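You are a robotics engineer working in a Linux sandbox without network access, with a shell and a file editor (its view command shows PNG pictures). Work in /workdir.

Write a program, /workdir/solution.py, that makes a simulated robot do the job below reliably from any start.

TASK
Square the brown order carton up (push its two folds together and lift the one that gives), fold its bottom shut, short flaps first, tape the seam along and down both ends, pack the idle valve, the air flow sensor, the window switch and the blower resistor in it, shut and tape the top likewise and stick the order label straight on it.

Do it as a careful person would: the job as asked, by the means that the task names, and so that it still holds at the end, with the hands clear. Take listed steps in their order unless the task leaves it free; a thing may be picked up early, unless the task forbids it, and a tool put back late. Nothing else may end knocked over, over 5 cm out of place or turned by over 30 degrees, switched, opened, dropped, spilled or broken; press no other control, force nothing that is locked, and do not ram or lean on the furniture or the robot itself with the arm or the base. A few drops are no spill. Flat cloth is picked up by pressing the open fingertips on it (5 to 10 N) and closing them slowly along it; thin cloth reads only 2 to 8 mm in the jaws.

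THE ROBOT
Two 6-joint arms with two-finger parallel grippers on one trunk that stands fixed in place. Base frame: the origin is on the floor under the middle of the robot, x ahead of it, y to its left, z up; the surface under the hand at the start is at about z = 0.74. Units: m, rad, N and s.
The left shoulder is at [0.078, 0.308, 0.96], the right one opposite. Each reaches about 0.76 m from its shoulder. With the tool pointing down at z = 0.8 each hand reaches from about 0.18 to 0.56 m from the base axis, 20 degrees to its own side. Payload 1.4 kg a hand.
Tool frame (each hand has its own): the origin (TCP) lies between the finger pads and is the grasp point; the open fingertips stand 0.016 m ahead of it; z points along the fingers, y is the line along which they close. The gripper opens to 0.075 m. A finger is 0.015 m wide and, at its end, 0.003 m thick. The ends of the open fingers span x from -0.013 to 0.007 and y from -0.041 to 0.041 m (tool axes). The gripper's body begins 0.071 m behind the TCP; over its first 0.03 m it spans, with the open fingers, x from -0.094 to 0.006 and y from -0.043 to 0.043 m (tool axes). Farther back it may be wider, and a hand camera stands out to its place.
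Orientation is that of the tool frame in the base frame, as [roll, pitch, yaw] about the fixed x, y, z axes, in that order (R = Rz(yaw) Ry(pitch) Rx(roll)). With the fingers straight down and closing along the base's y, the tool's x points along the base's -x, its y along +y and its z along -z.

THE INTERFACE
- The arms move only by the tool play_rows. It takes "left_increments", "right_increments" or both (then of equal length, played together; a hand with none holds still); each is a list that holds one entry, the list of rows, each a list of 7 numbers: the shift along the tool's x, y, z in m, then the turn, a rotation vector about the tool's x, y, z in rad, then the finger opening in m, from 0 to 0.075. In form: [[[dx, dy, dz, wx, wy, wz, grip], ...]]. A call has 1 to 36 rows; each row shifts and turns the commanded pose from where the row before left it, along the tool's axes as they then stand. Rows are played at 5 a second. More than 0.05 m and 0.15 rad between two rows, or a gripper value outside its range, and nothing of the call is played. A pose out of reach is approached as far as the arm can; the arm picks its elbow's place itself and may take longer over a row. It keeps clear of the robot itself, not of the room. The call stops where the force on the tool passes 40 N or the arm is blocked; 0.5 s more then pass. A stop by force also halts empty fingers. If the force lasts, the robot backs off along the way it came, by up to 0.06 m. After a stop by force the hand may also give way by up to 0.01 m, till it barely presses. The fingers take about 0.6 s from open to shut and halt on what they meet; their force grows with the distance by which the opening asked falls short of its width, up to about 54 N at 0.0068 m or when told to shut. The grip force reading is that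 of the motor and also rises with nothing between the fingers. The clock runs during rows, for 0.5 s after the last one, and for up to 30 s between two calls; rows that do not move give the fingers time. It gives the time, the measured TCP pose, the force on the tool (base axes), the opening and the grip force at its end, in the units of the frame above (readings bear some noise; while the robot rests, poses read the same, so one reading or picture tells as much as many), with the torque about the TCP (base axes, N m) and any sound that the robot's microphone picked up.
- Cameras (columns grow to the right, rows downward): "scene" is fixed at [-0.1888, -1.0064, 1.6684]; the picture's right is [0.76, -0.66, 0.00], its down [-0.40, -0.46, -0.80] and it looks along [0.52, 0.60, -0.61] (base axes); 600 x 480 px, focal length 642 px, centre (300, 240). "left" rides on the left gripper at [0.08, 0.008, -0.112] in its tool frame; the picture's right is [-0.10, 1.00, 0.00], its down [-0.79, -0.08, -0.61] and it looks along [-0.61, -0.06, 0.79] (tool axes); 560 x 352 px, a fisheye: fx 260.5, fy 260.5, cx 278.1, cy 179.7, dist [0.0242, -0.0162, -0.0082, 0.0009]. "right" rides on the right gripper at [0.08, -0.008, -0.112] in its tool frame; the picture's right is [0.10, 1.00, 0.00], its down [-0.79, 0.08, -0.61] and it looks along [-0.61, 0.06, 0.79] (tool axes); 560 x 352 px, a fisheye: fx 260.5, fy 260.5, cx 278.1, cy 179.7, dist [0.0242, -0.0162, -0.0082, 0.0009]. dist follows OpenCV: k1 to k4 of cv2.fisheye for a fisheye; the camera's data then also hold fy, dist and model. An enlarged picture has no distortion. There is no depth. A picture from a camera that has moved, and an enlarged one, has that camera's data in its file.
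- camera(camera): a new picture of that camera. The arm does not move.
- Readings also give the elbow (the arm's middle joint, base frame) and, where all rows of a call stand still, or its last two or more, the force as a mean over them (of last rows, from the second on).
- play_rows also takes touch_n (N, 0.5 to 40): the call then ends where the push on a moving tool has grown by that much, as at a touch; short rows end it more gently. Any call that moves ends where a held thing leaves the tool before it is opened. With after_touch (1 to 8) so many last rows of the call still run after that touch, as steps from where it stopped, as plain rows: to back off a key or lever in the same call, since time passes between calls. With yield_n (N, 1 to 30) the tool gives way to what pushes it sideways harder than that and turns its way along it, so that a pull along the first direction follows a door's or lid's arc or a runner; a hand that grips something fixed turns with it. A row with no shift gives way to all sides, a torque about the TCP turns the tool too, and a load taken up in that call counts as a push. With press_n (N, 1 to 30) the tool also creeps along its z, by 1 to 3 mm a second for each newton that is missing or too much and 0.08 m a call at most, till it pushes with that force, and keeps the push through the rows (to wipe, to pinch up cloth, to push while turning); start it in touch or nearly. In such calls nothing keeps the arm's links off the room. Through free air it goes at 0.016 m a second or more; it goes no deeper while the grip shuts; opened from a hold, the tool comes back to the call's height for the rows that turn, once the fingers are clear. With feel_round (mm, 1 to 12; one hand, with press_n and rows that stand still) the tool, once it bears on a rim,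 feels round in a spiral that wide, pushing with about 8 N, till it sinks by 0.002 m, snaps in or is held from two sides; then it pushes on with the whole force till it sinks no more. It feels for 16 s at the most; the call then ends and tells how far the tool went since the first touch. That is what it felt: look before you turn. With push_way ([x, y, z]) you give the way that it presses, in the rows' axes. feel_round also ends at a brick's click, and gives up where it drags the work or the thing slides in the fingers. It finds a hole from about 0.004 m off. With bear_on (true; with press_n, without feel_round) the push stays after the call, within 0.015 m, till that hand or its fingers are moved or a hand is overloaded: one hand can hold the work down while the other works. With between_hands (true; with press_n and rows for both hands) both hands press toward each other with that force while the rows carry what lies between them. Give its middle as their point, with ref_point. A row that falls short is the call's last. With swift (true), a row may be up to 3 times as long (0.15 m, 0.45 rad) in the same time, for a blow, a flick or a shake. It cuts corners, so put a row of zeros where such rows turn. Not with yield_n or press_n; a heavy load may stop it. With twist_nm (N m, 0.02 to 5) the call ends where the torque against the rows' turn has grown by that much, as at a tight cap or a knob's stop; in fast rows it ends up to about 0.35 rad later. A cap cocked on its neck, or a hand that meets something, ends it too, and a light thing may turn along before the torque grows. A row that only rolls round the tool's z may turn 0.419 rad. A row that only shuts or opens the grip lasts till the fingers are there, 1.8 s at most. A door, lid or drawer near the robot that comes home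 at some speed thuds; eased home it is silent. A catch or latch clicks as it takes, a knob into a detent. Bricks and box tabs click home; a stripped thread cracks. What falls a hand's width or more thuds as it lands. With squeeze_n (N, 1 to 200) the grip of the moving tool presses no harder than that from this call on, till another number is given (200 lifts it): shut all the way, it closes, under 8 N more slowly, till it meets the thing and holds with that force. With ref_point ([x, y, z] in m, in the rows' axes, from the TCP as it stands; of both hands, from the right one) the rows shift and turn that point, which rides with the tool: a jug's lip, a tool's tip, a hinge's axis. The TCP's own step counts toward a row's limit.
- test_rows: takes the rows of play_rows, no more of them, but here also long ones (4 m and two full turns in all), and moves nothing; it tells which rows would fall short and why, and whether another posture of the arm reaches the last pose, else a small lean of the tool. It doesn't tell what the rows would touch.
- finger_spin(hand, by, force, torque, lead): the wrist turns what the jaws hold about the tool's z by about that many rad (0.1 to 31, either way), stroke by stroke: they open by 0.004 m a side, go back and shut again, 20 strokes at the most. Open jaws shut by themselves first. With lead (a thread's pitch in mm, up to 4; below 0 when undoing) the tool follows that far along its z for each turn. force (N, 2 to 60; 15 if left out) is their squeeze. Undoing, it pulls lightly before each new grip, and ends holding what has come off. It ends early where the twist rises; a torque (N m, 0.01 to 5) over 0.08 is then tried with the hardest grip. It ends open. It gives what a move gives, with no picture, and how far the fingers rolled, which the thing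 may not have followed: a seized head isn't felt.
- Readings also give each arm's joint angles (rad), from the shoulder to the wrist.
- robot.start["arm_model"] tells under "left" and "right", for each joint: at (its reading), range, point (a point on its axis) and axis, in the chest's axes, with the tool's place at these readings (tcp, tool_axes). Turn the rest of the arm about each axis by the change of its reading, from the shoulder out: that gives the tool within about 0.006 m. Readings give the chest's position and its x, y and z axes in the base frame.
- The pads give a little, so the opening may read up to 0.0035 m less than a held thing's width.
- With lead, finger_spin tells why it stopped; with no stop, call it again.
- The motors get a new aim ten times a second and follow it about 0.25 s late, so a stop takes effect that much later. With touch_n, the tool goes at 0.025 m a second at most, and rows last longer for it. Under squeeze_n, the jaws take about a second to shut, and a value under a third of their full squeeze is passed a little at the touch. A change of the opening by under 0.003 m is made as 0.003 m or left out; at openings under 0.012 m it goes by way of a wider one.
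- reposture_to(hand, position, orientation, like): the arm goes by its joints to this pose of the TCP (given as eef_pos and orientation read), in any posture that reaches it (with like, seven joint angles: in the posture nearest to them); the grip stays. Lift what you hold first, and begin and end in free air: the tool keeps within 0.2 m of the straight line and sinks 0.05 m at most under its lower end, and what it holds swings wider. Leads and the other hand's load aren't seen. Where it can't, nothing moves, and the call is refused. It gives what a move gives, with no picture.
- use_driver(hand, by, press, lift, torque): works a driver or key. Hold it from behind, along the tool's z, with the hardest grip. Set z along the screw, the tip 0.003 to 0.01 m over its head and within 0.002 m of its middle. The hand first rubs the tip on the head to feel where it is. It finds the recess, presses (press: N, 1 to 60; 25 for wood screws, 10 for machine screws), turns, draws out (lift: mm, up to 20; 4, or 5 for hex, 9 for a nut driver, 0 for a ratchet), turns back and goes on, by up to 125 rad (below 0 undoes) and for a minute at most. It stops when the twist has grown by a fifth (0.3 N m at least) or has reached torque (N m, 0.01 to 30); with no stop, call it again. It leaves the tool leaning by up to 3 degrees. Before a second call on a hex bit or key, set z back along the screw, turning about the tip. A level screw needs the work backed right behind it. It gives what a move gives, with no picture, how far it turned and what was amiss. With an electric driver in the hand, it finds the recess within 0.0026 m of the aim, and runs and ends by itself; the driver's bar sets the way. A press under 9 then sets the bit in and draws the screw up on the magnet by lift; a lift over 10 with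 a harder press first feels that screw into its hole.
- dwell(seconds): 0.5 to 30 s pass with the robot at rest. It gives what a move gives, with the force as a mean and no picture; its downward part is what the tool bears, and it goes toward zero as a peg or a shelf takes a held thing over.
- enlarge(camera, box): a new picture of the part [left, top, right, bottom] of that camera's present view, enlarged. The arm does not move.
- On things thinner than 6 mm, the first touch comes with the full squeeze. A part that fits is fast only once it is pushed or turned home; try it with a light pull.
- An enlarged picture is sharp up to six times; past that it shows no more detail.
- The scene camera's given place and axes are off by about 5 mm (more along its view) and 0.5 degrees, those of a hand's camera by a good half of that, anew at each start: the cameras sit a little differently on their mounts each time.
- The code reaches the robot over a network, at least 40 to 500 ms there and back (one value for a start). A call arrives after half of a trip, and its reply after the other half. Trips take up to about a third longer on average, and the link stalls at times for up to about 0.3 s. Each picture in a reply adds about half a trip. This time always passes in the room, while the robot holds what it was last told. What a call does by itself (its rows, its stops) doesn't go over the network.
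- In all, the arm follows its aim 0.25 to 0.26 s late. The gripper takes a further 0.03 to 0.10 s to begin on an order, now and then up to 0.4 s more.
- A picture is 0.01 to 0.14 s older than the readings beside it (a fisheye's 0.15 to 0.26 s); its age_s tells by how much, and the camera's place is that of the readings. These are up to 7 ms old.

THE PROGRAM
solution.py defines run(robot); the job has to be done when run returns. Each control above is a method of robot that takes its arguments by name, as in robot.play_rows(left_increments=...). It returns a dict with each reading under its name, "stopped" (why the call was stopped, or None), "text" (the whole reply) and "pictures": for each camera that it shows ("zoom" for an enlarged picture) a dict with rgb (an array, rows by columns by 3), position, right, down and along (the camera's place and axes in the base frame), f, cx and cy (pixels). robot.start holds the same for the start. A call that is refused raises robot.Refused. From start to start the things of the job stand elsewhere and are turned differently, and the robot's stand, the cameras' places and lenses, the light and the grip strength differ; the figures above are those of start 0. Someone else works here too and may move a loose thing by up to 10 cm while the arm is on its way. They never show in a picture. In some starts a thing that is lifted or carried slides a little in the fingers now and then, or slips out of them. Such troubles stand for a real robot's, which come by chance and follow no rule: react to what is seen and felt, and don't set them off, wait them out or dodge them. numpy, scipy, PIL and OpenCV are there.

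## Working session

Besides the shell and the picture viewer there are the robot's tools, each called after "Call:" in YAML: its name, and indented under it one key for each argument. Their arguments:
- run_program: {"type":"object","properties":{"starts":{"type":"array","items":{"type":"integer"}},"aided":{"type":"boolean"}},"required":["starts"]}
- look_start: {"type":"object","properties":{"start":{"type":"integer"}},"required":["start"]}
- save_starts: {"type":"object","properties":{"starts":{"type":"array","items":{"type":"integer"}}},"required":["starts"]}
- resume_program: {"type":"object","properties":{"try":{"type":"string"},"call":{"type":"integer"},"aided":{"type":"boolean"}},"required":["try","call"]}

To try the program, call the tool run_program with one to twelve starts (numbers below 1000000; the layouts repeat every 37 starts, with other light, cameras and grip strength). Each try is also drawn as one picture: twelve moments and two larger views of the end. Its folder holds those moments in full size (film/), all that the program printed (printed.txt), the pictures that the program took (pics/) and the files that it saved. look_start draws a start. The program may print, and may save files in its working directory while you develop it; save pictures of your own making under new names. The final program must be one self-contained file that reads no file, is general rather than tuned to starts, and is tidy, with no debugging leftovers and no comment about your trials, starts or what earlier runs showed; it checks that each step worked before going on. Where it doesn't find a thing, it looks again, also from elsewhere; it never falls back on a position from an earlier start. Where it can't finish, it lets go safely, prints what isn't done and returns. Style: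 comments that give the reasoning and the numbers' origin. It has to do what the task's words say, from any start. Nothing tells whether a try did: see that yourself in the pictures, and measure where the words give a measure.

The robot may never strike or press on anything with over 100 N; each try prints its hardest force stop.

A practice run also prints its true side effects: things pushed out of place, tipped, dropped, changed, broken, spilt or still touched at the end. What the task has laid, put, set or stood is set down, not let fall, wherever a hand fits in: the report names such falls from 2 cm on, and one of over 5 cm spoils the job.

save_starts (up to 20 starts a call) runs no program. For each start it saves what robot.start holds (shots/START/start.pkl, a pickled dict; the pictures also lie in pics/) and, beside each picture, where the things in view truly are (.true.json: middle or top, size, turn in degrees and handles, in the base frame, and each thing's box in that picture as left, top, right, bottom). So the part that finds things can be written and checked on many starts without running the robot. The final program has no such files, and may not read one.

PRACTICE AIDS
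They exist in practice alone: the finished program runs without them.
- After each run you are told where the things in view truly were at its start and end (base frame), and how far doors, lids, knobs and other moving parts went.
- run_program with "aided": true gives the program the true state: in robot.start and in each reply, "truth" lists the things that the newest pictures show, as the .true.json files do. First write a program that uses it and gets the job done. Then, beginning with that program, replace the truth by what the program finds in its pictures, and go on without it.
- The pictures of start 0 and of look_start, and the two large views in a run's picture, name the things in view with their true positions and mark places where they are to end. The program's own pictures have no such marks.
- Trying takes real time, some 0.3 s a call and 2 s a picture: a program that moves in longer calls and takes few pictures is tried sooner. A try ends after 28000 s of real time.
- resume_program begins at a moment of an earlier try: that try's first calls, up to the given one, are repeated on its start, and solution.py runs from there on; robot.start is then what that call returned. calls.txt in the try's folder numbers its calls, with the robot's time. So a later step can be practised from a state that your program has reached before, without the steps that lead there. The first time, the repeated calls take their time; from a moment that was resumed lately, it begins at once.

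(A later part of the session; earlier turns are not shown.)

```bash
cd /workdir; cat dev/m_carry.py; cat dev/m_carton.py
```

```text
# ------------------------------------------------------------------ carrying and turning the carton

class Carrying(Folding):

    def places(self, yaws):
        """Frames in which the carton would stand on the table, and the room round each."""
        frames = all_standing(np.arange(0.3, 0.63, 0.02), np.arange(-0.5, 0.2, 0.025), yaws, self.table + self.carton.height)
        room = self.room_round(frames, hull(self.carton.height))
        return frames[room > 0.02], room[room > 0.02]

    def carried(self, place):
        """The carton's frames on its way to a place, in sixths, its lowest corner 0.03 over the table."""
        middle, points = pose(-WALL / 2 * Z), hull(self.carton.height).corners()
        frames = [between(self.carton.frame @ middle, place @ middle, t) @ inv(middle) for t in np.linspace(0, 1, 7)]
        return np.array([pose((self.table + 0.03 - at(frame, points)[:, 2].min()) * Z) @ frame for frame in frames] + [place])

    def pinches(self):
        """The best holds on the middle of a long flap, where a lift does not shear the carton. Of a lying carton
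        it is the upper one; the jaws may meet it up to 45 degrees too steep, for they tip the carton up anyway.
        The flap then stays bent by a quarter of that, so each hold is given with it bent and with it straight."""
        carton, found = self.carton, []
        lying = carton.frame[2, 2] < 0.5
        holds = grid((-0.025, 0, 0.025), range(-70, 71, 10), (1, -1))
        for side, edge, sixths in product(SIDES, SIDES, range(4 if lying else 1)):
            if carton.crease(edge)[2, 3] > self.table + 0.05:
                meets = astride(holds, carton, edge, 0, -15 * sixths, FLAP - BITE)
                grips = np.stack([astride(holds, carton, edge, bend, bend, FLAP - BITE) for bend in (-4 * sixths, 0)], 1)
                boxes = self.boxes("carton") + carton.boxes(**{edge: 180})
                costs = np.maximum(*(self.strain(side, pose(back * carton.frame[:3, 2]) @ meets, boxes, opening=0.045, alone=True)[1]
                                     for back in (0, 0.04)))
                costs += 10 * np.abs(holds[:, 0]) + (holds[:, 1] / 100) ** 2 + 0.1 * sixths ** 2
                found += [(costs[k], side, sixths, meets[k], inv(carton.frame) @ grips[k]) for k in np.argsort(costs)[:20]]
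        return [pinch for pinch in found if pinch[0] < min(pinch[0] for pinch in found) + 2]

    def plan_carry(self, goal):
        """The hold and the way that bring the carton nearest to the goal."""
        carton, yaw = self.carton, heading(self.carton.frame[:3, 0])
        goal = goal @ pose(R=rot(Z, 180 * (goal[:3, 0] @ carton.frame[:3, 0] < 0)))
        places = np.concatenate([[goal], self.places(yaw + np.arange(-60, 61, 20))[0]])
        shortfall, plans = remoteness(places, goal), []
        shortfall = 8 * shortfall + (shortfall > 0.005)
        for cost, side, sixths, meet, (grip, straight) in self.pinches():
            room = inverse(side, pose(0.05 * Z) @ places @ grip)[1]
            for k in np.argsort(shortfall + over(0.2 - room, 0.12)).take([0, 1, 5, 25, 125], mode="clip"):
                frames = self.carried(places[k])[sixths:]
                worst = self.strain(side, frames @ grip, self.boxes("carton"), opening=0, alone=True)[1].max()
                cramped = over(0.025 - self.room_round(frames[1:], hull(carton.height), 1).min(), 0.015)
                plans.append((cost + worst + cramped + shortfall[k], side, meet, grip, straight, frames))
        return min(plans, key=lambda plan: plan[0])

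    def carry_towards(self, goal):
        """Take the carton by a long flap, stand it up if it lies, and carry it as near to the goal as one hold allows."""
        carton = self.carton
        cost, side, meet, grip, straight, frames = self.plan_carry(goal)
        arm, askew = self.arm[side], apart(meet, carton.frame @ straight)[1]
        note(self, side, [meet, frames[-1] @ grip], [cost, 1000 + np.degrees(askew), 1000 + remoteness(frames[-1], goal)])
        self.make_room(side)
        self.go(side, pose(0.04 * carton.frame[:3, 2]) @ meet, 0.045)
        self.settle(side, within=0.003)
        self.line({side: meet}, pace=0.012)
        # Jaws that meet the flap askew bend it up as they shut, so they rise meanwhile.
        gap = 2 * CARD + BITE * np.tan(askew)
        self.set_grip(side, gap, 2, squeeze_n=30)
        self.line({side: pose((FLAP - BITE) * np.sin(askew) * Z) @ meet}, pace=0.005, grip={side: (gap, 0)})
        self.grasp(side, (CARD / 4, 3 * CARD), 30)
        trace(self, side, 'pinch %.4f' % arm.gap)
        arm.weight = CARTON_WEIGHT
        try:
            self.line({side: list(frames[:-1] @ grip)}, pace=0.018)
            trace(self, side, 'over %.4f' % arm.gap)
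            self.line({side: [frames[-1] @ grip, frames[-1] @ straight]}, pace=0.008)
        finally:
            carton.frame = arm.tool @ inv(grip)
        arm.empty()
        self.set_grip(side, 0.04)
        self.line({side: pose(0.045 * Z) @ arm.aim})
        self.expect(Carton(frames[-1] @ pose(R=rot(Z, 180 * (frames[-1][:3, 0] @ goal[:3, 0] < 0))), carton.height, carton.shear, carton.folded))
        self.face(side, self.carton.corners(), 0.38)              # from right above a flap its outline tells little

    def move_towards(self, goal):
        if self.packed or self.carton.folded[RIGHT]:              # too heavy to hang by a flap, or without a standing one
            return self.shove_carton(goal)
        try:
            self.carry_towards(goal)
            self.find_carton(shear=5)
        except Missed:
            self.find_fallen(2)

    def find_fallen(self, count):
        """It lies on one of that many sides."""
        self.carton, *rivals = self.carton.resting(self.table)[:count]
        self.expect(self.carton)
        self.let_go()
        self.find_carton(rivals, shear=5)

    def plan_turn(self, frame, pivot, goal):
        """Where the fingertips go on the short walls, the moves that they make together, and the cost."""
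        start, end, axis = at(frame, pivot), at(goal, pivot), frame[:3, 0]
        reach = np.hypot(SHORT / 2 + CARD + abs(pivot[1]), self.carton.height + pivot[2])
        moves = [pose(), pose((*end[:2], self.table + reach + 0.015) - start), pose(end - start)]
        tips, costs = {}, []
        for side in SIDES:
            outward = axis * np.sign(axis[1] * FOOT[side][1])
            spot = start + (LONG / 2 + CARD) * outward
            R = attitudes(side, spot, range(-30, 81, 10), range(-70, 71, 10))
            R = R[rise(R, outward) > 8]
            # The carton swings round, so the hand keeps behind the whole plane of its wall.
            balls = hand_balls(0)[6:]
            R = R[(((balls[:, :3] - TIP) @ np.swapaxes(R, 1, 2)) @ outward - balls[:, 3]).min(1) > 0.008]
            off, liking = pose(0.025 * outward), over(25 - rise(R, outward), 25) + slippery(R, outward)
            tips[side], cost = self.easiest(side, poking(spot, R, outward), moves + [off, moves[-1] @ off], self.boxes("carton"),
                                            liking, opening=0, alone=True)
            costs.append(cost)
        return tips, moves, max(costs)

    def quarter_turn(self, pivot, goal):
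        """Two fingertips take the carton by its short walls, off its balance, and lift: it swings round under them."""
        carton, axis = self.carton, self.carton.frame[:3, 0]
        tips, moves, cost = self.plan_turn(carton.frame, pivot, goal)
        outward = {side: axis * np.sign(axis[1] * FOOT[side][1]) for side in SIDES}
        note(self, RIGHT, [tips[RIGHT]], [cost])
        self.go_both({side: pose(0.025 * outward[side]) @ tips[side] for side in SIDES})
        self.settle(*SIDES)
        self.line(tips, pace=0.005)
        self.stay(SIDES, 4, push={side: -10 * outward[side] for side in SIDES})       # the joints' give takes 3 N of it
        for arm in self.arm.values():
            arm.weight, arm.weight_at = CARTON_WEIGHT / 2, TIP
        self.line({side: moves[1] @ tips[side] for side in SIDES}, pace=0.006, rest=5)
        trace(self, LEFT, 'up'); trace(self, RIGHT, 'up'); TRACE and box_true(self)
        # Fingertips that have lost the carton spring together by 0.04 and more; then they keep above it.
        end = moves[1 if length(self.arm[LEFT].tip - self.arm[RIGHT].tip) < LONG - 0.015 else 2]
        self.line({side: end @ tips[side] for side in SIDES}, pace=0.006)
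        for arm in self.arm.values():
            arm.weight = 0
        self.stay(SIDES, 6, push=dict.fromkeys(SIDES, 0 * Z))
        self.line({side: pose(0.025 * outward[side]) @ end @ tips[side] for side in SIDES}, pace=0.012)
        self.expect(Carton(goal, carton.height, carton.shear, carton.folded))

    def onto_side(self, frame):
        """The pivot, level with the balance of the carton, that lays it on a long wall in its place, and how it then lies."""
        height = self.carton.height
        return (0, -0.06, -0.064), frame @ pose((0, height / 2, SHORT / 2 + CARD - height), rot(X, -90))

    def turning_cost(self, frame):
        return self.plan_turn(frame, *self.onto_side(frame))[2] + over(0.06 - self.room_round(frame[None], hull(self.carton.height))[0], 0.04)

    def turn_upright(self):
        """The taped bottom makes the carton stiff enough to be held between two fingertips. First it is shoved
        round until its ends face the two hands."""
        for attempt in range(12):
            before, frame, height = self.carton, self.carton.frame, self.carton.height
            if frame[2, 2] < -0.5:
                return self.expect(Carton(frame @ pose(-WALL * Z, rot(X, 180)), WALL + CARD / 2))
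            if frame[2, 2] > 0.5:
                places, room = self.places(range(-95, -69, 5))
                places = places[np.argsort(over(0.08 - room, 0.04) + 8 * remoteness(places, frame))[:60:5]]
                goal = self.better_place(frame, places, self.turning_cost, 0.2 * 1.5 ** attempt)
                if goal is not None:
                    self.shove_carton(goal)
                    continue
                save(self, 'shoved')
                self.quarter_turn(*self.onto_side(frame))
            else:
                way = np.sign(frame[2, 1])
                self.quarter_turn((0, 0, 0.012 - WALL), frame @ pose((0, -way * (SHORT + CARD) / 2, -height / 2), rot(X, 90 * way)))
            self.find_carton([before] + [carton for carton in self.carton.resting(self.table)[1:] if carton.frame[2, 2] < -0.5])
        raise Failed("the carton cannot be turned over")

# ------------------------------------------------------------------ the carton
# Sizes between the creases, as measured on the carton; its weight in N as read while it hangs in the jaws.

LONG, SHORT, WALL, FLAP, CARD, CARTON_WEIGHT = 0.24, 0.17, 0.101, 0.085, 0.004, 1.1
NEAR, FAR = ENDS = ("near", "far")
INWARD = {NEAR: 0, RIGHT: 90, FAR: 180, LEFT: 270}
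SHUT = dict.fromkeys(INWARD, 90)


class Carton:
    """The opened carton. Its frame lies amid the creases of the end in work, x along the seam, z out of that end.
    Its height runs from there to the other end, with that end's flaps while they are open."""

    def __init__(self, frame, height, shear=0.0, folded=None):
        self.frame, self.height, self.shear = frame, height, shear
        self.folded = dict(folded or dict.fromkeys(INWARD, 0.0))

    @property
    def middle(self):
        return at(self.frame, -WALL / 2 * Z)

    def moved(self, x=0.0, y=0.0, yaw=0.0, shear=0.0):
        move = standing(x, y, yaw, 0)
        return Carton(pose(self.middle) @ move @ pose(-self.middle) @ self.frame, self.height, self.shear + shear, self.folded)

    def crease(self, edge):
        """A frame on a flap's crease, x inward. The short flaps are creased one thickness lower."""
        R, shear = rot(Z, INWARD[edge]), rot(Z, self.shear)
        if edge in ENDS:
            return self.frame @ pose(R @ (-LONG / 2, 0, -CARD), shear @ R)
        return self.frame @ pose(shear @ R @ (-SHORT / 2, 0, 0), R)

    def flap(self, edge, angle=None):
        """That frame turned with the flap, which runs along its z."""
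        return self.crease(edge) @ pose(R=rot(Y, self.folded[edge] if angle is None else angle))

    def boxes(self, **angles):
        boxes = []
        for edge in INWARD:
            crease, half = self.crease(edge), np.array([CARD, SHORT if edge in ENDS else LONG, 0]) / 2
            depth = self.height - 2 * CARD * (edge in ENDS)
            flap = crease @ pose(R=rot(Y, angles.get(edge, self.folded[edge])))
            boxes += [Box(crease, -half - depth * Z, half), Box(flap, -half, half + FLAP * Z)]
        return boxes

    def corners(self):
        return np.vstack(corners_of(self.boxes()))

    def tape(self, eye, ends):
        """The corners of the tape, which is 0.048 wide, along the seam or down the ends, unless that point sees it edge on or from behind."""
        pieces = [(self.frame @ pose(CARD / 2 * Z), LONG / 2)]
        if ends:
            pieces = [(self.frame @ pose((way * (LONG + CARD) / 2, 0, -0.02), rot(Y, 90 * way)), 0.02) for way in (1, -1)]
        return [Box(frame, (-half, -0.02, 0), (half, 0.02, 0)).corners() for frame, half in pieces if unit(at(inv(frame), eye))[2] > 0.25]

    def resting(self, table):
        """The four ways in which it may come to rest round its long axis, the nearest first."""
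        points, axis = at(inv(self.frame), self.corners()), self.frame[:3, 0] * (1, 1, 0)
        middle = (points.min(0) + points.max(0)) / 2
        frames = [held_at(at(self.frame, middle), frame_zx(rot(axis, turn) @ Z, axis), middle) for turn in (0, 90, 180, 270)]
        return [Carton(pose((table - at(frame, points)[:, 2].min()) * Z) @ frame, self.height, self.shear, self.folded)
                for frame in sorted(frames, key=lambda frame: apart(frame, self.frame)[1])]
```

```bash
cd /workdir; cat dev/m_tape.py
```

```text
# ------------------------------------------------------------------ taping

ROLLING = 7.0                                 # N; the tape takes from about 4 N on
RIPS = 14                                     # one for each 0.025 of tape that takes: two on each end and ten along the seam


def gun_grip(slant, rolled=False, along=-0.052):
    """The tool in the gun's frame: on the handle, slant degrees to it, and if rolled with the camera towards the nose."""
    return pose((along, HANDLE_Y, -0.003), frame_zy(rot(Y, slant) @ X, -Y if rolled else Y))


def gun_at(along, height, lean):
    """The gun in the carton's frame, its roller over the seam, its handle leaning towards the near end."""
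    R = frame_zx(-Y, rot(Y, -lean) @ -Z)
    return held_at((along, 0, height), R, ROLLER)


# Where the roller goes, as place along the seam, height over it and the handle's lean: up the far end,
# along the seam and down the near end. There the handle has to lean over, or the roll would meet the carton.
OFF_WALL, OFF_TOP = LONG / 2 + CARD + ROLLER_RADIUS, CARD / 2 + ROLLER_RADIUS
UP = [(OFF_WALL, -0.037, 0), (OFF_WALL, -0.01, 5)]
ALONG = [(0.112, OFF_TOP, 15), (0.04, OFF_TOP, 20), (-0.02, OFF_TOP, 24), (-0.07, OFF_TOP, 32), (-0.109, OFF_TOP, 40)]
DOWN = [(-OFF_WALL, -0.014, 52), (-OFF_WALL, -0.034, 52)]
OUTERMOST = [(0.165, -0.037, 0), (0.138, 0.025, 12), (-0.15, 0.022, 52), (-0.137, -0.06, 52), (-0.142, -0.06, 27), (-0.17, -0.04, 32)]
CUT = (42, 36, 31, 27, 23)                    # as the handle is raised, the blade meets the tape at about 36 degrees
TAPING_GRIP = gun_grip(75, True)
PLAIN_GRIPS = np.array([gun_grip(slant, False, along) for along in (-0.052, -0.085, -0.12) for slant in (75, 90, 60, 45, 32)])


def gun_load(grip):
    return np.c_[at(inv(grip), GUN_BALLS[:, :3]), GUN_BALLS[:, 3]]


class Taping(Carrying):

    def taping_costs(self, frames):
        """How hard the taping is with the carton in each frame. The left arm has to pass the gun on the
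        seam's left, so the seam points about at its shoulder, and the right arm must not come round the far end."""
        left, right = (np.linalg.inv(frames) @ (*FOOT[side], 1) for side in SIDES)
        costs = over(length(left[:, :2]) - 0.62, 0.06) + over(-left[:, 1], 0.07) + over(right[:, 0] + 0.1, 0.04)
        poses = frames[costs < 30, None] @ [gun_at(*station) @ TAPING_GRIP for station in UP + ALONG[::4] + DOWN + OUTERMOST]
        costs[costs < 30] += self.strain(RIGHT, poses, self.boxes("carton", "gun"), opening=0.022, alone=True, load=gun_load(TAPING_GRIP)[2:])[1].max(1)
        return np.minimum(costs, 30) + over(0.07 - self.room_round(frames, hull(self.carton.height)), 0.035)

    def working_costs(self, frames):
        """The same, if the carton drifts as it does while its flaps are folded: by some 0.02 and 6 degrees."""
        return np.mean([self.taping_costs(frames @ standing(0, y, yaw, 0)) for y, yaw in product((-0.015, 0.015), (-4, 8))], 0)

    def workplace(self):
        """Where the carton stands best, and the cost there."""
        places = self.places(range(-80, 1, 5))[0]
        places = places[np.argsort(self.taping_costs(places))[:300]]
        costs = self.working_costs(places) + 2 * remoteness(places, self.carton.frame)
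        note(self, RIGHT, [places[costs.argmin()] @ gun_at(*UP[0]) @ TAPING_GRIP], [costs.min()])
        return places[costs.argmin()], costs.min()

    def to_workplace(self, costs_of):
        for attempt in range(9):
            now = costs_of(self.carton.frame[None])[0] if self.carton.frame[2, 2] > 0.5 else np.inf
            print('  work cost %.1f' % now)
            if now < 1.2:
                return
            goal, best = self.workplace()
            if now < 1.2 * best + 0.8 + 0.3 * attempt:
                return
            self.move_towards(goal)
        raise Failed("the carton cannot be brought within reach")

    def fold_flaps(self):
        """Once one long flap is down, it holds both short ones."""
        for attempt in range(6):
            if self.carton.folded[RIGHT] >= 45:
                if self.fold_long_flap(LEFT):
                    return
                continue
            self.to_workplace(self.working_costs)
            for edge in ENDS:
                self.stroke_flap(edge)
                self.find_carton(**{edge: 60 if self.carton.folded[edge] == 0 else 80})
            self.squeeze_crease(FAR, 160, 4 + 5 * attempt)
            self.find_carton(far=90)
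            self.to_workplace(self.working_costs)
            save(self, 'short%d' % self.packed)
            if self.fold_long_flap(RIGHT):
                self.carton.folded[NEAR] = 85
        raise Failed("the long flaps do not fold")

    def look_for_gun(self):
        self.solids["gun"], views = gun_boxes(self.gun), []
        points = np.vstack(corners_of(self.solids["gun"]))
        self.make_room(RIGHT)
        for again in range(5):
            views.append(self.look_at(RIGHT, points, 0.3 + 0.05 * again, again))
            with suppress(Failed):
                if again:
                    return self.find_gun(views[-2:])
        raise Failed("the tape gun is not in sight")

    def grip_costs(self, places, grips):
        """For the gun lying in each place, how hard each grip is."""
        poses = (places[:, None] @ grips).reshape(-1, 4, 4)
        costs = [self.strain(RIGHT, pose(z * Z) @ poses, self.boxes("gun"), touching=6, opening=0.06, alone=True)[1] for z in (0, 0.05)]
        return np.maximum(*costs).reshape(len(places), -1) + 0.07 * np.arange(len(grips))

    def shift_gun(self, place):
        costs = self.grip_costs(np.array([self.gun, place]), PLAIN_GRIPS).max(0)
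        note(self, RIGHT, [self.gun @ PLAIN_GRIPS[costs.argmin()]], [costs.min()])
        self.take_gun(PLAIN_GRIPS[costs.argmin()])
        self.lay_gun(place)
        self.look_for_gun()

    def shifting_costs(self, places):
        """How hard it is to lay the gun in each place, with a grip that also suits it where it lies."""
        taking = self.grip_costs(self.gun[None], PLAIN_GRIPS)[0]
        best = np.argsort(taking)[:3]
        return np.maximum(self.grip_costs(places, PLAIN_GRIPS[best]), taking[best]).min(1)

    def lay_gun_ready(self):
        """For taping the hand has to hold the gun the other way round, which the wrist seldom allows where it lies.
        So it is first laid down turned, well clear of the carton. If its handle is out of reach, it is dragged nearer."""
        for _ in range(3):
            if self.shifting_costs(self.gun[None])[0] > 3.5:
                self.gun = self.draw_in(self.gun, self.solids["gun"], GUN_TOP, 14, lambda places: self.grip_costs(places, PLAIN_GRIPS).min(1))
                self.look_for_gun()
        places = all_standing(np.arange(0.27, 0.6, 0.03), np.arange(-0.78, -0.35, 0.03), range(0, 101, 10), self.gun[2, 3])
        corners = at_each(places, np.vstack(corners_of(gun_boxes(pose()))))
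        room = {name: np.min([box.distance(corners).min(1) for box in boxes], 0) for name, boxes in self.solids.items() if boxes and name != "gun"}
        costs = (self.grip_costs(places, TAPING_GRIP[None])[:, 0] + self.shifting_costs(places) + 2 * remoteness(places, self.gun)
                 + over(0.02 - within(self.outline, corners).min(1), 0.03) + over(0.17 - room["carton"], 0.06)
                 + over(0.05 - np.min([*room.values()], 0), 0.02))
        note(self, RIGHT, [places[costs.argmin()] @ TAPING_GRIP], [costs.min()])
        self.shift_gun(places[costs.argmin()])

    def clear_gun(self):
        """It is picked up early if it cramps the hand that lifts the fold."""
        if self.plan_opening(self.flat)[3] > 1.3 and min(box.distance(at(self.flat, FOLDS[1])) for box in self.solids["gun"]) < 0.12:
            self.look_for_gun()
            self.lay_gun_ready()

    def return_gun(self):
        """It is laid as near to its old place as the arm reaches, and dragged the rest of the way."""
        inward = unit((FOOT[RIGHT] - self.gun_home[:3, 3]) * (1, 1, 0))
        places = pose(np.arange(0, 0.12, 0.015)[:, None] * inward) @ self.gun_home
        self.look_for_gun()
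        for attempt in range(5):
            distance, turn = apart(self.gun, self.gun_home)
            if distance < 0.02 + 0.005 * attempt and turn < 0.15 + 0.07 * attempt:
                return
            k = (self.shifting_costs(places) + 40 * remoteness(places, self.gun_home)).argmin()
            if k > 1 and distance < 0.015 * k + 0.02 and turn < 0.2:
                self.drag({RIGHT: np.linspace(at(self.gun, GUN_TOP), at(self.gun_home, GUN_TOP), 3)}, 14, self.boxes("gun"))
                self.gun = self.gun_home
                self.look_for_gun()
            else:
                self.shift_gun(places[k])
        print("The tape gun is not quite back in its place.")

    def take_gun(self, grip):
        arm, T = self.arm[RIGHT], self.gun @ grip
        self.go(RIGHT, pose(0.05 * Z) @ T, 0.06)
        handle = Patch(self.look(RIGHT), "red", T[:3, 3], 0.15).under([at(self.gun, GUN_SHAPE[1])])
        print('  handle %.2f' % agreement(handle), np.abs(handle).sum())
        if agreement(handle) < -0.1:
            raise Missed("the tape gun has been moved")
        self.line({RIGHT: T}, pace=0.012)
        self.settle(RIGHT)
        self.grasp(RIGHT, (0.018, 0.026), 200)
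        self.gun_hold, into_tool = grip, inv(grip)
        arm.weight, arm.weight_at, arm.push_at = GUN_WEIGHT, at(into_tool, GUN_BALANCE), at(into_tool, ROLLER)
        arm.load = gun_load(grip)
        del self.solids["gun"]
        self.line({RIGHT: pose(0.03 * Z) @ T}, pace=0.012, rest=2)
        gun_error(self)
        if abs(arm.gap - arm.held) > 0.002:
            raise Missed("the tape gun has turned in the jaws")

    def lay_gun(self, place):
        grip = inv(self.gun) @ self.arm[RIGHT].taken_at
        self.make_room(RIGHT)
        self.set_down(RIGHT, [pose(z * Z) @ place @ grip for z in (0.045, 0)])
        self.expect_gun(place)
        with suppress(Missed):                # far out the hand cannot rise as high
            self.line({RIGHT: pose(0.065 * Z) @ place @ grip})

    def rolling(self, station):
        return self.carton.frame @ gun_at(*station) @ self.gun_hold

    def find_gun_in_hand(self):
        """It may have slid between the jaws. The hand's camera shows the dark groove round the roll's hub."""
        self.wait(0.5)
        view = View(RIGHT, self.call("camera", camera=RIGHT)["pictures"][RIGHT])
        view.frame = TAPING_GRIP @ self.eye[RIGHT][0]
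        dark = cv2.GaussianBlur(cv2.morphologyEx(view.light, cv2.MORPH_BLACKHAT, np.ones((9, 9))), (0, 0), 1.5)
        slips = grid(range(-15, 25), np.arange(-1.5, 2, 0.5), range(-22, 16)) / 1000
        darkness = view.sample(dark, GROOVE + slips[:, None]).mean(1)
        print('  in hand %.2f' % darkness.max(), slips[darkness.argmax()] * 1000)
        DRY or cv2.imwrite('hand%04d.png' % NCALL[0], view.rgb[..., ::-1])
        if darkness.max() < 0.5:              # it is about 0.85 on the groove
            raise Missed("the tape gun has slid in the jaws")
        self.gun_hold = pose(-slips[darkness.argmax()]) @ TAPING_GRIP
        self.arm[RIGHT].push_at = at(inv(self.gun_hold), ROLLER)

    def holding_pose(self, options, opening, lift, stations, *also):
        boxes = self.boxes("carton") + self.carton.boxes(**SHUT)
        taken = swept(RIGHT, [self.carton.frame @ gun_at(*station) @ TAPING_GRIP for station in stations], gun_load(TAPING_GRIP))
        return self.beside(LEFT, options, lift, boxes, opening, np.vstack([taken, *also]))

    def hold_flaps(self):
        """The long flaps spring back to 45 degrees. The right hand lays its fingers across both edges and presses
        straight down, so that the carton stays put. Then the left takes over, with a finger on each flap."""
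        across = pose(0.018 * self.carton.frame[:3, 1]) @ self.plan_stroke(RIGHT, LEFT, [79], True, 0.04)[0][0]
        along, skew, lean, turned = grid((-0.075, -0.06, -0.045), range(-20, 21, 10), range(-30, 61, 5), (1, -1)).T
        (ahead, aside), lean, opening = arm_plane(np.radians(skew)), np.radians(lean)[:, None], 0.055
        R = frame_zy(np.sin(lean) * ahead - np.cos(lean) * Z, turned[:, None] * aside)
        options, above = self.carton.frame @ held_at(along[:, None] * X + CARD / 2 * Z, R), pose((FLAP + 0.005) * Z)
        T = self.holding_pose(options, opening, FLAP, UP + ALONG[:2], swept(RIGHT, [across, above @ across]))
        note(self, RIGHT, [across], [0])
        self.go_both({LEFT: above @ T, RIGHT: above @ across})
        self.settle(*SIDES, within=0.003)
        self.line({RIGHT: pose(0.045 * Z) @ across}, pace=0.012)
        self.line({RIGHT: across}, pace=0.004, push={RIGHT: -12 * Z})
        trace(self, RIGHT, 'across')
        if self.arm[RIGHT].tip[2] > at(across, TIP)[2] + 0.025:
            raise Missed("the long flaps do not shut")
        self.line({LEFT: pose(0.03 * Z) @ T}, pace=0.015, grip={LEFT: opening})
        self.line({LEFT: T}, pace=0.004, push={LEFT: -18 * Z})
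        trace(self, LEFT, 'hold')
        self.line({RIGHT: pose(0.05 * Z) @ across}, pace=0.008, push={RIGHT: 0 * Z})
        trace(self, LEFT, 'alone')
        self.find_carton(**SHUT)

    def hold_beside(self):
        """The shut left hand on the left flap, near its wall."""
        spots = at(self.carton.frame, grid((-0.06, -0.02, 0.02), (0.055, 0.068), [CARD / 2]))
        options = np.concatenate([held_at(spot, attitudes(LEFT, spot, range(10, 61, 5), rolls=range(-90, 91, 30))) for spot in spots])
        T = self.holding_pose(options, 0, 0.025, ALONG[1:] + DOWN + [(-0.14, -0.06, 27)])
        self.line({LEFT: pose(0.03 * Z) @ self.arm[LEFT].aim}, pace=0.006, push={LEFT: 0 * Z})
        self.go(LEFT, pose(0.025 * Z) @ T, 0)
        self.line({LEFT: T}, pace=0.006)
        self.stay([LEFT], 5, push={LEFT: -16 * Z})

    def roller(self):
        """Where it is, in the carton's frame."""
        return at(inv(self.carton.frame) @ self.arm[RIGHT].tool, self.arm[RIGHT].push_at)

    def press_roller(self, station, push):
        self.line({RIGHT: self.rolling(station)}, pace=0.005)
        self.stay([RIGHT], 4, push={RIGHT: self.carton.frame[:3, :3] @ push})
        gun_error(self, 1)

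    def roll(self, *stations):
        """The drag bends the wrist aside, by about 0.006 for each newton. So the hand pushes back towards the seam."""
        for station in stations:
            back = np.clip(-self.roller()[1] / 0.006, -2, 2) * self.carton.frame[:3, 1]
            self.line({RIGHT: self.rolling(station)}, pace=0.005, push={RIGHT: self.arm[RIGHT].push + back})
            gun_error(self, 1)

    def swing(self, *stations):
        """Round a corner through the air, for the roller would jump off the edge."""
        self.line({RIGHT: self.rolling(stations[0])}, pace=0.003, push={RIGHT: 0 * Z})
        self.line({RIGHT: [*map(self.rolling, stations[1:])]}, pace=0.008)

    def check_strip(self, rips):
        if self.heard.count("rip") < rips or "snap" in self.heard:
            self.line({RIGHT: pose(0.06 * Z) @ self.arm[RIGHT].aim}, pace=0.005, push={RIGHT: 0 * Z})
            raise Missed("the tape has not taken")

    def lay_strip(self):
        """The tape rips off its roll as it takes, and snaps when it is cut. Tells whether one whole strip was heard."""
        self.go(RIGHT, self.rolling(OUTERMOST[0]))
        self.find_gun_in_hand()
        self.line({RIGHT: self.rolling(OUTERMOST[0])})
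        self.settle(RIGHT)
        self.heard = ""
        self.press_roller(UP[0], -6 * X)
        self.roll(UP[1])
        # The touch tells where the ends are; the joints give unseen by 0.005 under this push.
        self.carton.frame = self.carton.frame @ pose(np.clip(self.roller()[0] - OFF_WALL + 0.006, -0.015, 0.025) * X)
        self.swing((0.14, 0, 8), (0.138, 0.025, 12), (0.112, 0.028, 15))
        self.press_roller(ALONG[0], -ROLLING * Z)
        self.roll(ALONG[1])
        self.check_strip(3)
        self.hold_beside()
        self.roll(*ALONG[2:])
        self.check_strip(9)
        self.swing((-0.12, 0.025, 42), (-0.145, 0.022, 52), (-0.15, -0.014, 52))
        wanted = max(self.heard.count("rip") + 2, RIPS)
        self.press_roller(DOWN[0], 6 * X)
        self.roll(DOWN[1])
        depth = DOWN[-1][1]
        for _ in range(7):
            if self.heard.count("rip") < wanted and "snap" not in self.heard:
                depth -= 0.006
                self.line({RIGHT: self.rolling((-OFF_WALL, depth, 52))}, rest=1)
        gun_error(self)
        for k, lean in enumerate(CUT):
            self.line({RIGHT: self.rolling((-OFF_WALL - 0.0015 * k, depth - 0.003 * (k + 1), lean))}, pace=0.006, rest=1)
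            gun_error(self)
            if self.heard.endswith("snap"):
                break
        self.swing((-0.155, depth - 0.01, 32), (-0.17, -0.04, 32))
        self.line({LEFT: pose(0.04 * Z) @ self.arm[LEFT].aim}, pace=0.006, push={LEFT: 0 * Z})
        return max(strip.count("rip") for strip in self.heard.split("snap")) >= RIPS

    def tape_seam(self):
        """The tape only takes within half its width of the seam. After two failures the gun is also aimed a little aside."""
        for aside in (0, 0, 0.007, -0.007) * 3:
            self.to_workplace(self.taping_costs)
            self.look_for_gun()
            if self.grip_costs(self.gun[None], TAPING_GRIP[None])[0, 0] > 1.5:
                self.lay_gun_ready()
            whole = False; save(self, 'ready%d' % self.packed)
            try:
                self.hold_flaps()
                self.carton.frame = self.carton.frame @ pose(aside * Y)
                self.take_gun(TAPING_GRIP)
                whole = self.lay_strip()
                self.lay_gun(self.gun)
            except Missed as trouble:
                print('MISSED', trouble)
                self.let_go()
                self.look_for_gun()
            sprung = Carton(self.carton.frame, self.carton.height, self.carton.shear, {**SHUT, LEFT: 45, RIGHT: 45})
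            if self.find_carton([sprung], **SHUT) > 0.3 and self.carton.folded == SHUT and whole:
                self.taped = True
                return
        raise Failed("the tape does not take")
```

```bash
cd /workdir; cat dev/m_arm.py; cat dev/x_run.py
```

```text
# ------------------------------------------------------------------ moving the soft arms
# Each joint is a spring with dry friction. Both figures come from the lag of the
# joint readings behind the command, set against the force and torque readings.

STIFFNESS = np.array([76, 76, 76, 9.6, 9.4, 10])
# Beyond the motors, unseen by the readings, a joint has some play and sags for each metre of the
# hand's lever. These two come from matching the hand cameras' pictures over many postures.
PLAY = np.radians([0.16, 0.03, 0, 0, 0.09, 0.09])
SAG, HAND_BALANCE = np.radians([0, 1.0, 1.2, 3.2, 6.0, 0]), np.array([-0.04, 0, -0.13])


def friction_lag(q):
    return np.radians([0.38, max(0.3, 1.0 + 0.9 * np.sin(q[1])), 1.05, 0.9, 0.8, 0.67])


class Arm:
    """Where one arm is meant to be, and the command that gets it there."""

    def __init__(self, side, readings):
        self.side, self.readings = side, readings
        self.offset = np.zeros(6)             # how far each joint truly lies from its reading
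        self.mount = pose()                   # and the camera from its given place
        self.sliding = np.zeros(6)            # the way each joint last went, -1 to 1
        self.grip = float(np.clip(self.gap, 0, OPEN))
        self.slacken()
        self.empty()

    def slacken(self):
        self.q, self.sent, self.push = self.joints, self.reading, np.zeros(3)
        self.trim = np.zeros(6)               # what the spring model leaves unexplained

    def empty(self):
        self.held, self.taken_at = 0.0, None  # the width of what it holds, and the pose in which it took that
        self.load = np.zeros((0, 4))          # balls (x, y, z, radius) round it
        self.weight, self.weight_at, self.push_at = 0.0, TIP, TIP

    @property
    def reading(self):
        turn = Rotation.from_euler("xyz", self.readings[self.side + "_orientation"])
        return pose(self.readings[self.side + "_eef_pos"], turn.as_matrix())

    def unread(self, q):
        return self.offset - PLAY * self.sliding - SAG * lever(self.side, q, HAND_BALANCE)[:, 2]

    @property
    def joints(self):
        q = inverse(self.side, self.reading)[0]
        return q + self.unread(q)

    @property
    def tool(self):
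        return forward(self.side, self.joints)

    @property
    def tip(self):
        return at(self.tool, TIP)

    @property
    def aim(self):
        return forward(self.side, self.q)

    @property
    def gap(self):
        return self.readings[self.side + "_finger_gap"]

    @property
    def holding(self):
        return 0 < self.held < 3 * self.gap

    def command(self, q, push):
        """The pose to send so that friction, load and push leave the joints at q."""
        self.sliding = np.clip(self.sliding + (q - self.q) / np.radians(0.25), -1, 1)
        self.q, self.push = q, push
        torque = lever(self.side, q, self.push_at) @ push + lever(self.side, q, self.weight_at) @ (self.weight * Z)
        ahead = q - self.unread(q) + friction_lag(q) * self.sliding + self.trim + torque / STIFFNESS
        return forward(self.side, np.clip(ahead, LOW + [0, 0, 0.3, 0.005, 0.005, 0.005], HIGH - 0.005))

    def row_to(self, T, opening):
        step, self.sent = inv(self.sent) @ T, T
        return [float(value) for value in (*step[:3, 3], *turn_of(step[:3, :3]), opening)]


class Arms:
    """Plays joint paths and straight lines on one arm or both."""

    def __init__(self, robot):
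        self.robot = robot
        self.readings = dict(robot.start)
        self.arm = {side: Arm(side, self.readings) for side in SIDES}
        self.moving, self.heard = False, ""

    def call(self, control, **arguments):
        reply = getattr(self.robot, control)(**arguments)
        self.readings.update(reply)
        self.moving = control == "play_rows"
        self.heard += "".join(line for line in reply["text"].splitlines() if line.startswith("heard"))
        return reply

    def command_afresh(self, arm):
        """Rows count from the robot's command, which it replaces by the measured pose when a call is stopped or
        ends out of reach. This gives the command outright; if that is refused, it has been replaced."""
        turn = Rotation.from_matrix(arm.sent[:3, :3]).as_euler("xyz")
        with suppress(self.robot.Refused):
            if not self.call("reposture_to", hand=arm.side, position=arm.sent[:3, 3].tolist(), orientation=turn.tolist(),
                             like=list(self.readings[arm.side + "_joint angles"]))["stopped"]:
                return
        arm.sent = arm.reading

    def play(self, paths, push=None, grip=None, **options):
        """paths: joint angles by side, one per row. push: the force to exert at the end. grip: the opening, or several from start to end."""
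        count, steps = max(map(len, paths.values())), []
        arms = [self.arm[side] for side in paths]
        for arm, path in zip(arms, paths.values()):
            openings = np.ravel((grip or {}).get(arm.side, arm.grip))
            openings = np.interp(range(1, count + 1), np.linspace(0, count, len(openings)), openings)
            forces = np.linspace(arm.push, (push or {}).get(arm.side, arm.push), count + 1)[1:]
            steps.append([(arm.command(path[min(k, len(path) - 1)], forces[k]), openings[k]) for k in range(count)])
            arm.grip = float(openings[-1])
        steps = list(zip(*steps))
        while steps:
            rows = []
            while steps and len(rows) < 36:
                # A row may span 0.05 m and 0.15 rad at most.
                pieces = int(1 + np.max([np.divide(apart(arm.sent, T), (0.048, 0.145)) for arm, (T, _) in zip(arms, steps[0])]))
                rows.append([arm.row_to(between(arm.sent, T, 1 / pieces), opening) for arm, (T, opening) in zip(arms, steps[0])])
                if pieces == 1:
                    del steps[0]
            reply = self.call("play_rows", **{side + "_increments": [list(own)] for side, own in zip(paths, zip(*rows))}, **options)
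            if reply["stopped"]:
                for arm in self.arm.values():
                    arm.slacken()
                    self.command_afresh(arm)
                raise Missed(reply["stopped"])
            if "out of reach" in reply["text"]:
                for arm in arms:
                    self.command_afresh(arm)
        if any(arm.held and not arm.holding for arm in arms):
            raise Missed("a thing has slipped out of the jaws")

    def line(self, ways, pace=0.025, rest=0, **options):
        """Straight lines through the poses given by side, at pace metres a row."""
        ways = {side: way if isinstance(way, list) else [way] for side, way in ways.items()}
        paths = {side: [] for side in ways}
        now = {side: self.arm[side].aim for side in ways}
        for k in range(max(map(len, ways.values()))):
            goal = {side: way[min(k, len(way) - 1)] for side, way in ways.items()}
            count = int(1 + np.max([np.divide(apart(now[side], goal[side]), (pace, 4 * pace)) for side in ways]))
            for side in ways:
                for i in range(1, count + 1):
                    q, room = inverse(side, between(now[side], goal[side], i / count))
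                    if room < -0.1:
                        raise Missed("the %s arm cannot reach" % side)
                    paths[side].append(np.clip(q, LOW, HIGH))
            now = goal
        self.play({side: path + path[-1:] * rest for side, path in paths.items()}, **options)

    def stay(self, sides, rows=2, **options):
        self.play({side: [self.arm[side].q] * rows for side in sides}, **options)

    def set_grip(self, side, opening, rows=4, **options):
        self.stay([side], rows, grip={side: opening}, **options)

    def grasp(self, side, widths, squeeze):
        """Shut the jaws on a thing whose width lies between these two."""
        arm = self.arm[side]
        self.set_grip(side, 0, 7, squeeze_n=squeeze)
        if not widths[0] < arm.gap < widths[1]:
            self.set_grip(side, OPEN)
            raise Missed("the jaws have not got the thing")
        arm.held, arm.taken_at = arm.gap, arm.aim

    def settle(self, *sides, within=0.0015):
        """In free air: trim the command until the joints read what they should."""
        for _ in range(3):
            off = [side for side in sides if np.linalg.norm(
                at(self.arm[side].tool, self.arm[side].push_at) - at(self.arm[side].aim, self.arm[side].push_at)) > within]
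            if not off:
                return
            for side in off:
                arm = self.arm[side]
                short = arm.q - arm.joints
                wrong = np.abs(short) > np.radians(0.12)
                onward = wrong & (short * arm.sliding > 0.8 * np.abs(short))
                arm.trim = np.clip(arm.trim + short * np.where(onward, 1.0, 0.5 * wrong), -0.06, 0.06)
                arm.sliding = np.where(wrong, np.sign(short), arm.sliding)
            self.stay(off)

    def wait(self, seconds):
        self.call("dwell", seconds=seconds)
import builtins,traceback
if not DRY:
    _LOG=open('log.txt','w')
    def print(*a,**k): k.pop('file',0); builtins.print(*a,file=_LOG,flush=True,**k)
def run(robot):
    global TRACE
    TRACE=not DRY
    g=Job(robot); steps=g.steps(); k=FIRST
    if RESUME and not DRY: load(g,*RESUME); FIX(g)
    try:
        for k in range(0 if DRY else FIRST,LAST):
            print('== %d %s [%d] t=%.0f'%(k,steps[k][0],NCALL[0],g.readings['clock']))
            g.persist(steps[k][1]); save(g,'s%d'%(k+1) if k else 'found')
        builtins.print('DONE',LAST)
    except (Failed,robot.Refused) as e:
        if DRY: raise
        print(traceback.format_exc()); builtins.print('FAILED step',k,e)
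    except Exception:
        print(traceback.format_exc()); raise
    g.let_go(); DRY or box_true(g)
RESUME=None; FIRST=0; LAST=13; LIMIT=9000; FIX=lambda g:None
```

```bash
cd /workdir; grep -n "ready0" -A16 runs/103_start118/log.txt | cut -c1-260 | head -60; ls runs/103_start118 | tr '\n' ' '; grep -n "long flaps do not shut" -B6 runs/{094,103}_*/log.txt | cut -c1-230 | head -60
```

```text
128:SAVED ready0 after call 266 t=601
129-beside left[   0.47 1029.04] [(46, -22, 20)]
130-hold_flaps right[0] [(64, 17, -63)]
131-   r across err [ 7.  8. 27.] [-2.  1. 19.]
132-MISSED the long flaps do not shut
133-   >> [278] heard: thud, thud
134-  gun [284] match 0.96 [ 0.48  -0.661  0.76 ] 21 [ 5.  9. -6.] 0.8
135-  seen [285] t=643 match -0.002 [ 0.301 -0.375  0.867] yaw -71.2 shear 0.0 moved [-197. -210.] | true bbf=67 fbf=47 lbf=88 lw=89 [-172. -196.  -24.] -19.2
136-  rivals [(0, 0.0, 0, 0, 0.0), (0, 0.0, 0, 0, 0.0)]
137-  seen [289] t=651 match 0.890 [0.203 0.084 0.867] yaw -98.3 shear 0.0 moved [-295.  250.] | true 
138-  rivals [(791, -0.0, 0, 0, 0.0), (791, -0.0, 0, 0, 0.0)]
139-  work cost 114.2
140-workplace right[4.08] [(67, 49, -18)]
141-shove right[   3.36 1535.98 1411.23] [(-1, 15, -4)]
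142-  shove from [0.203 0.084] -98 to [0.292 0.09 ] -74 goal [ 0.52  -0.175] -50
143-  seen [297] t=674 match 0.504 [0.207 0.152 0.867] yaw -93.1 shear 0.0 moved [-85.  63.] | true 
144-  rivals [(3818, 0.0, -5219, -523, -0.99)]
calls.txt film film.png found.pkl log.txt part0122.jpg part0134.jpg part0138.jpg part0150.jpg pics printed.txt ready0.pkl s2.pkl s3.pkl s4.pkl s5.pkl seen0036.jpg seen0049.jpg seen0073.jpg seen0116.jpg seen0131.jpg seen0175.jpg seen0189.jpg seen0203.jpg seen0212.jpg seen0226.jpg seen0237.jpg seen0243.jpg seen0266.jpg seen0284.jpg seen0285.jpg seen0289.jpg seen0297.jpg seen0301.jpg seen0305.jpg seen0313.jpg seen0317.jpg seen0321.jpg seen0325.jpg seen0329.jpg short0.pkl solution.py runs/094_start108/log.txt-280-  work cost 0.4
runs/094_start108/log.txt-281-  gun [532] match 0.98 [ 0.487 -0.638  0.769] 22 [  6.   8. -10.] 2.5
runs/094_start108/log.txt-282-SAVED ready4 after call 532 t=1189
runs/094_start108/log.txt-283-beside left[   0.59 1025.24] [(47, -19, 17)]
runs/094_start108/log.txt-284-hold_flaps right[0] [(64, 18, -64)]
runs/094_start108/log.txt-285-   r across err [ 6.  4. 28.] [-8. -1. 23.]
runs/094_start108/log.txt:286:MISSED the long flaps do not shut
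--
runs/103_start118/log.txt-126-   r down 0.0219 err [ 0. -1.  8.] [ 0. -0. -2.]
runs/103_start118/log.txt-127-  gun [266] match 0.96 [ 0.48  -0.658  0.76 ] 20 [ 5. 12. -6.] -0.5
runs/103_start118/log.txt-128-SAVED ready0 after call 266 t=601
runs/103_start118/log.txt-129-beside left[   0.47 1029.04] [(46, -22, 20)]
runs/103_start118/log.txt-130-hold_flaps right[0] [(64, 17, -63)]
runs/103_start118/log.txt-131-   r across err [ 7.  8. 27.] [-2.  1. 19.]
runs/103_start118/log.txt:132:MISSED the long flaps do not shut
--
runs/103_start121/log.txt-275-   r down 0.0218 err [4. 0. 9.] [-1.  1. -0.]
runs/103_start121/log.txt-276-  gun [541] match 0.97 [ 0.542 -0.575  0.758] 31 [-17. -10.  -5.] -1.3
runs/103_start121/log.txt-277-SAVED ready4 after call 541 t=1244
runs/103_start121/log.txt-278-beside left[   0.47 1029.03] [(46, -22, 20)]
runs/103_start121/log.txt-279-hold_flaps right[0] [(64, 18, -64)]
runs/103_start121/log.txt-280-   r across err [ 8. -2. 25.] [-9.  1. 23.]
runs/103_start121/log.txt:281:MISSED the long flaps do not shut
```

```bash
cd /workdir; cat dev/m_fold.py; cat tmp/e5.py | head -40
```

```text
# ------------------------------------------------------------------ folding the flaps
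# A crease resists with 0.25 to 0.5 N m, far more than the light carton's friction on
# the table can answer. So no flap is pushed from the side: it is pressed from above.

BITE = 0.025                                  # how far the fingers reach over a flap's edge


def astride(holds, carton, edge, angle, lean, reach, finger=0.0):
    """Tool poses with the jaws across a flap. holds: place along the crease, tilt along it and which way round.
    The point that lies finger metres outward of the jaws' middle comes onto the flap, reach from the crease."""
    spot, tilt, turned = holds.T
    tilt = np.radians(tilt)[:, None]
    R = carton.flap(edge, lean)[:3, :3] @ frame_zy(np.sin(tilt) * Y - np.cos(tilt) * Z, turned[:, None] * X)
    point = at(carton.flap(edge, angle), spot[:, None] * Y + reach * Z)
    return held_at(point + finger * carton.flap(edge, lean)[:3, 0], R)


class Folding(Erecting):

    def plan_stroke(self, side, edge, angles, across, aside=0.0):
        """The fingers' underside stays within 25 degrees of level, so that friction holds both on the flap's edge
        and on the table. The hand comes from outside the carton, or from across it."""
        carton = self.carton
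        inward, along, _, middle = carton.crease(edge)[:3].T
        backward = inward if across else -inward                  # from the fingertips to the wrist
        R = attitudes(side, middle, range(15, 86, 5), range(-70, 71, 10), range(-100, 101, 10))
        R = R[-R[:, :, 2] @ backward > 0.8 * np.abs(R[:, :, 2] @ along)]
        ridges = RIDGE_WAY @ np.swapaxes(R, 1, 2)
        slopes = np.degrees(np.arctan2(ridges[..., 2], ridges @ backward))
        slope, lowest = slopes.min(1), (np.arange(len(R)), slopes.argmin(1))
        tips, ridges = (RIDGE_START @ np.swapaxes(R, 1, 2))[lowest], ridges[lowest]
        bearing = tips + BITE * ridges / length(cross(ridges, along))[:, None]
        steps, liking = [], []
        for angle in angles:
            point, under = at(carton.flap(edge, angle), FLAP * Z), bearing
            if not across:
                off = slope - np.interp(angle, (0, 30, 70, 90, 120), (0, 8, 10, 14, 40))
            elif angle < 80:
                off = slope - 8
            else:
                point, under = at(carton.flap(edge, angle), (FLAP - BITE) * Z), tips
                off = np.minimum(slope - 20, 0)
            fit = np.abs(off) < 9
            if not fit.any():
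                return None, np.inf
            spots = np.repeat(np.linspace(-1, 1, 3) * (0.02 if edge in ENDS else 0.035), fit.sum())
            steps.append(pose(point + (aside + spots[:, None]) * along - np.tile(under[fit], (3, 1)), np.tile(R[fit], (3, 1, 1))))
            liking.append(10 * np.abs(spots) + np.tile(off[fit] / 12, 3) ** 2)
        boxes = self.boxes("carton") + (carton.boxes(left=180, right=90) if edge == LEFT else carton.boxes(**{edge: 180}))
        way, worst = self.choose(side, steps, [boxes] * len(steps), liking, opening=0, alone=True)
        return way, worst + 0.3 * across

    def hold_near_flap(self, way):
        """The left hand keeps it level from beyond the carton's end, clear of the right flap and of the hand that folds that."""
        spots = at(self.carton.flap(NEAR, 98), grid([0], (0.02, 0.03, 0.04), (0.045, 0.06)))
        options = np.concatenate([poking(spot, attitudes(LEFT, spot, range(20, 66, 5), rolls=range(-45, 46, 15)), Z) for spot in spots])
        boxes = self.boxes("carton") + [box for angle in (0, 30, 60, 90) for box in self.carton.boxes(near=180, right=angle)]
        T = self.beside(LEFT, options, 0.06, boxes, 0, swept(RIGHT, way))
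        self.go_both({LEFT: pose(0.06 * Z) @ T, RIGHT: pose(0.03 * Z) @ way[0]})
        self.line({LEFT: T}, pace=0.01, push={LEFT: -4 * Z})
        trace(self, LEFT, 'hold')

    def stroke(self, side, edge, angles, way):
        """Lay the shut fingers flat on a flap's edge and stroke it over. Gives how many steps the flap followed."""
        inward = self.carton.crease(edge)[:3, 0]
        for k, (angle, T) in enumerate(zip(angles, way)):
            # The weight that tips a short flap over, measured; a long crease takes more by its length.
            push = np.interp(angle, (0, 15, 50), (0.5, 1.2, 0)) * inward - np.interp(angle, (0, 15, 30, 70, 110), (3.5, 6.5, 7.5, 5, 3)) * Z
            if edge in SIDES:
                push *= LONG / SHORT * np.interp(angle, (45, 90), (1, 2.3 if edge == LEFT else 1))
            self.line({side: T}, pace=0.008, push={side: push})
            trace(self, side, angle)
            if edge in SIDES and self.arm[side].tip[2] > at(T, TIP)[2] + 0.016:       # it is wedged on a short flap
                self.stay([side], 10, push={side: push - 10 * Z})
                trace(self, side, 'harder')
            if self.arm[side].tip[2] > at(T, TIP)[2] + 0.025:
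                return k
        return len(way)

    def lift_off(self, side, way):
        """Back along a stroke as far as the flap springs after the fingers, and up."""
        self.line({side: way[::-1] + [pose(0.05 * Z) @ way[0]]}, pace=0.015, push={side: 0 * Z})

    def stroke_flap(self, edge):
        """Tells whether it gave. The right hand folds both long flaps, the left one from across the right one."""
        angles = (min(self.carton.folded[edge], 12), 15, 30, 50, 70, 88) + (106, 120) * (edge in ENDS)
        hands = product(SIDES, (False, True)) if edge in ENDS else [(RIGHT, edge == LEFT)]
        plans = [(*self.plan_stroke(side, edge, angles, across), side) for side, across in hands]
        way, _, side = min(plans, key=lambda plan: plan[1])
        note(self, side, way, [plan[1] for plan in plans])
        if edge == RIGHT:
            self.hold_near_flap(way)
        else:
            self.make_room(side)
            self.go(side, pose(0.03 * Z) @ way[0], 0)
        done = self.stroke(side, edge, angles, way)
        self.lift_off(side, way[min(done, 3):done + 1])
        if edge == RIGHT:
            self.line({LEFT: pose(0.06 * Z) @ self.arm[LEFT].aim}, pace=0.015, push={LEFT: 0 * Z})
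        return done == len(way)

    def fold_long_flap(self, edge):
        """Tells whether it has gone over; it then springs back to about 45 degrees, and else to about 12."""
        gave = self.stroke_flap(edge)
        self.carton.folded[edge] = 12
        self.find_carton([self.carton.moved()] * int(gave), **{edge: 45 if gave else 12})
        return self.carton.folded[edge] == 45

    def plan_squeeze(self, side, edge, stations):
        carton = self.carton
        holds = grid(np.linspace(-0.05, 0.05, 11), range(-40, 41, 5), (1, -1))
        boxes, leans = self.boxes("carton") + carton.boxes(**{edge: 180}), np.arange(-40, 41, 5)
        poses = np.array([[astride(holds, carton, edge, angle, lean, reach, -opening / 2) for lean in leans]
                          for angle, reach, opening in stations])
        costs = np.array([self.strain(side, T, boxes, opening=station[2], alone=True)[1] + leans[:, None] ** 2 / 900
                          for T, station in zip(poses, stations)])
        total = costs.min(1).sum(0) + 10 * np.abs(holds[:, 0]) + (holds[:, 1] / 30) ** 2
        best = total.argmin()
        return [T[cost[:, best].argmin(), best] for T, cost in zip(poses, costs)], total.min()

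    def squeeze_crease(self, edge, until, seconds):
        """A short flap springs back by 50 to 75 degrees and would jam the long ones.
        Press it down with one finger and shut the jaws on it and its wall, so that it stays level."""
        gap = 0.009 + 0.035 * np.tan(np.radians(180 - until))
        first = min(self.carton.folded[edge], 80)
        stations = [(32, 0.088, OPEN), (first, 0.05, OPEN), (90, 0.05, OPEN), (120, 0.056, OPEN), (until + 6, 0.033, gap)]
        plans = [(*self.plan_squeeze(side, edge, stations), side) for side in SIDES]
        way, _, side = min(plans, key=lambda plan: plan[1])
        note(self, side, way, [plan[1] for plan in plans])
        self.make_room(side)
        self.go(side, way[0], OPEN)
        self.line({side: way[1:4]}, pace=0.008, push={side: -3.5 * Z})
        self.line({side: way[4]}, pace=0.002, grip={side: (OPEN, gap)}, squeeze_n=12)
        self.wait(seconds)
        trace(self, side, until)
        self.line({side: way[3]}, pace=0.004, grip={side: (gap, OPEN)})
        self.line({side: way[2::-1]}, pace=0.012, push={side: 0 * Z})
RESUME=('094_start103','s7'); FIRST=7; LAST=8
IMS=[]; N=[0]
def shot(g,tag):
    trace(g,RIGHT,tag); TRUTH.clear(); a=g.arm[RIGHT]
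    z=zoomat(g,np.array([.74,-.13,.76]),110)['rgb']; v=g.look(RIGHT); c=overlay(v,[part_box(p,PART) for p in g.parts],1)[...,::-1]
    t=TRUTH.get('idle valve',{}); print('     q',np.degrees(a.q).round(),'j',np.degrees(a.joints).round(),'tip',a.tip.round(3),'valve',t.get('centre'),t.get('yaw'))
    IMS.append(np.vstack([cv2.resize(z,(320,256)),c[20:276,120:440]])[...,::-1]); z=IMS+[0*IMS[0]]*(-len(IMS)%5); cv2.imwrite('x.png',np.vstack([np.hstack(z[i:i+5]) for i in range(0,len(z),5)]))
def line(self,ways,**k):
    shot(self,'before'); Arms.line(self,ways,**k)
def drag(self,*a):
    save(self,'predrag'); Job.line=line
    try: Shoving.drag(self,*a)
    finally: Job.line=Arms.line
    N[0]+=1
    if N[0]>2: raise Failed('x')
Job.drag=drag
def take(self,*a):
    Packing.take_part(self,*a); raise Failed('taken')
Job.take_part=take
```

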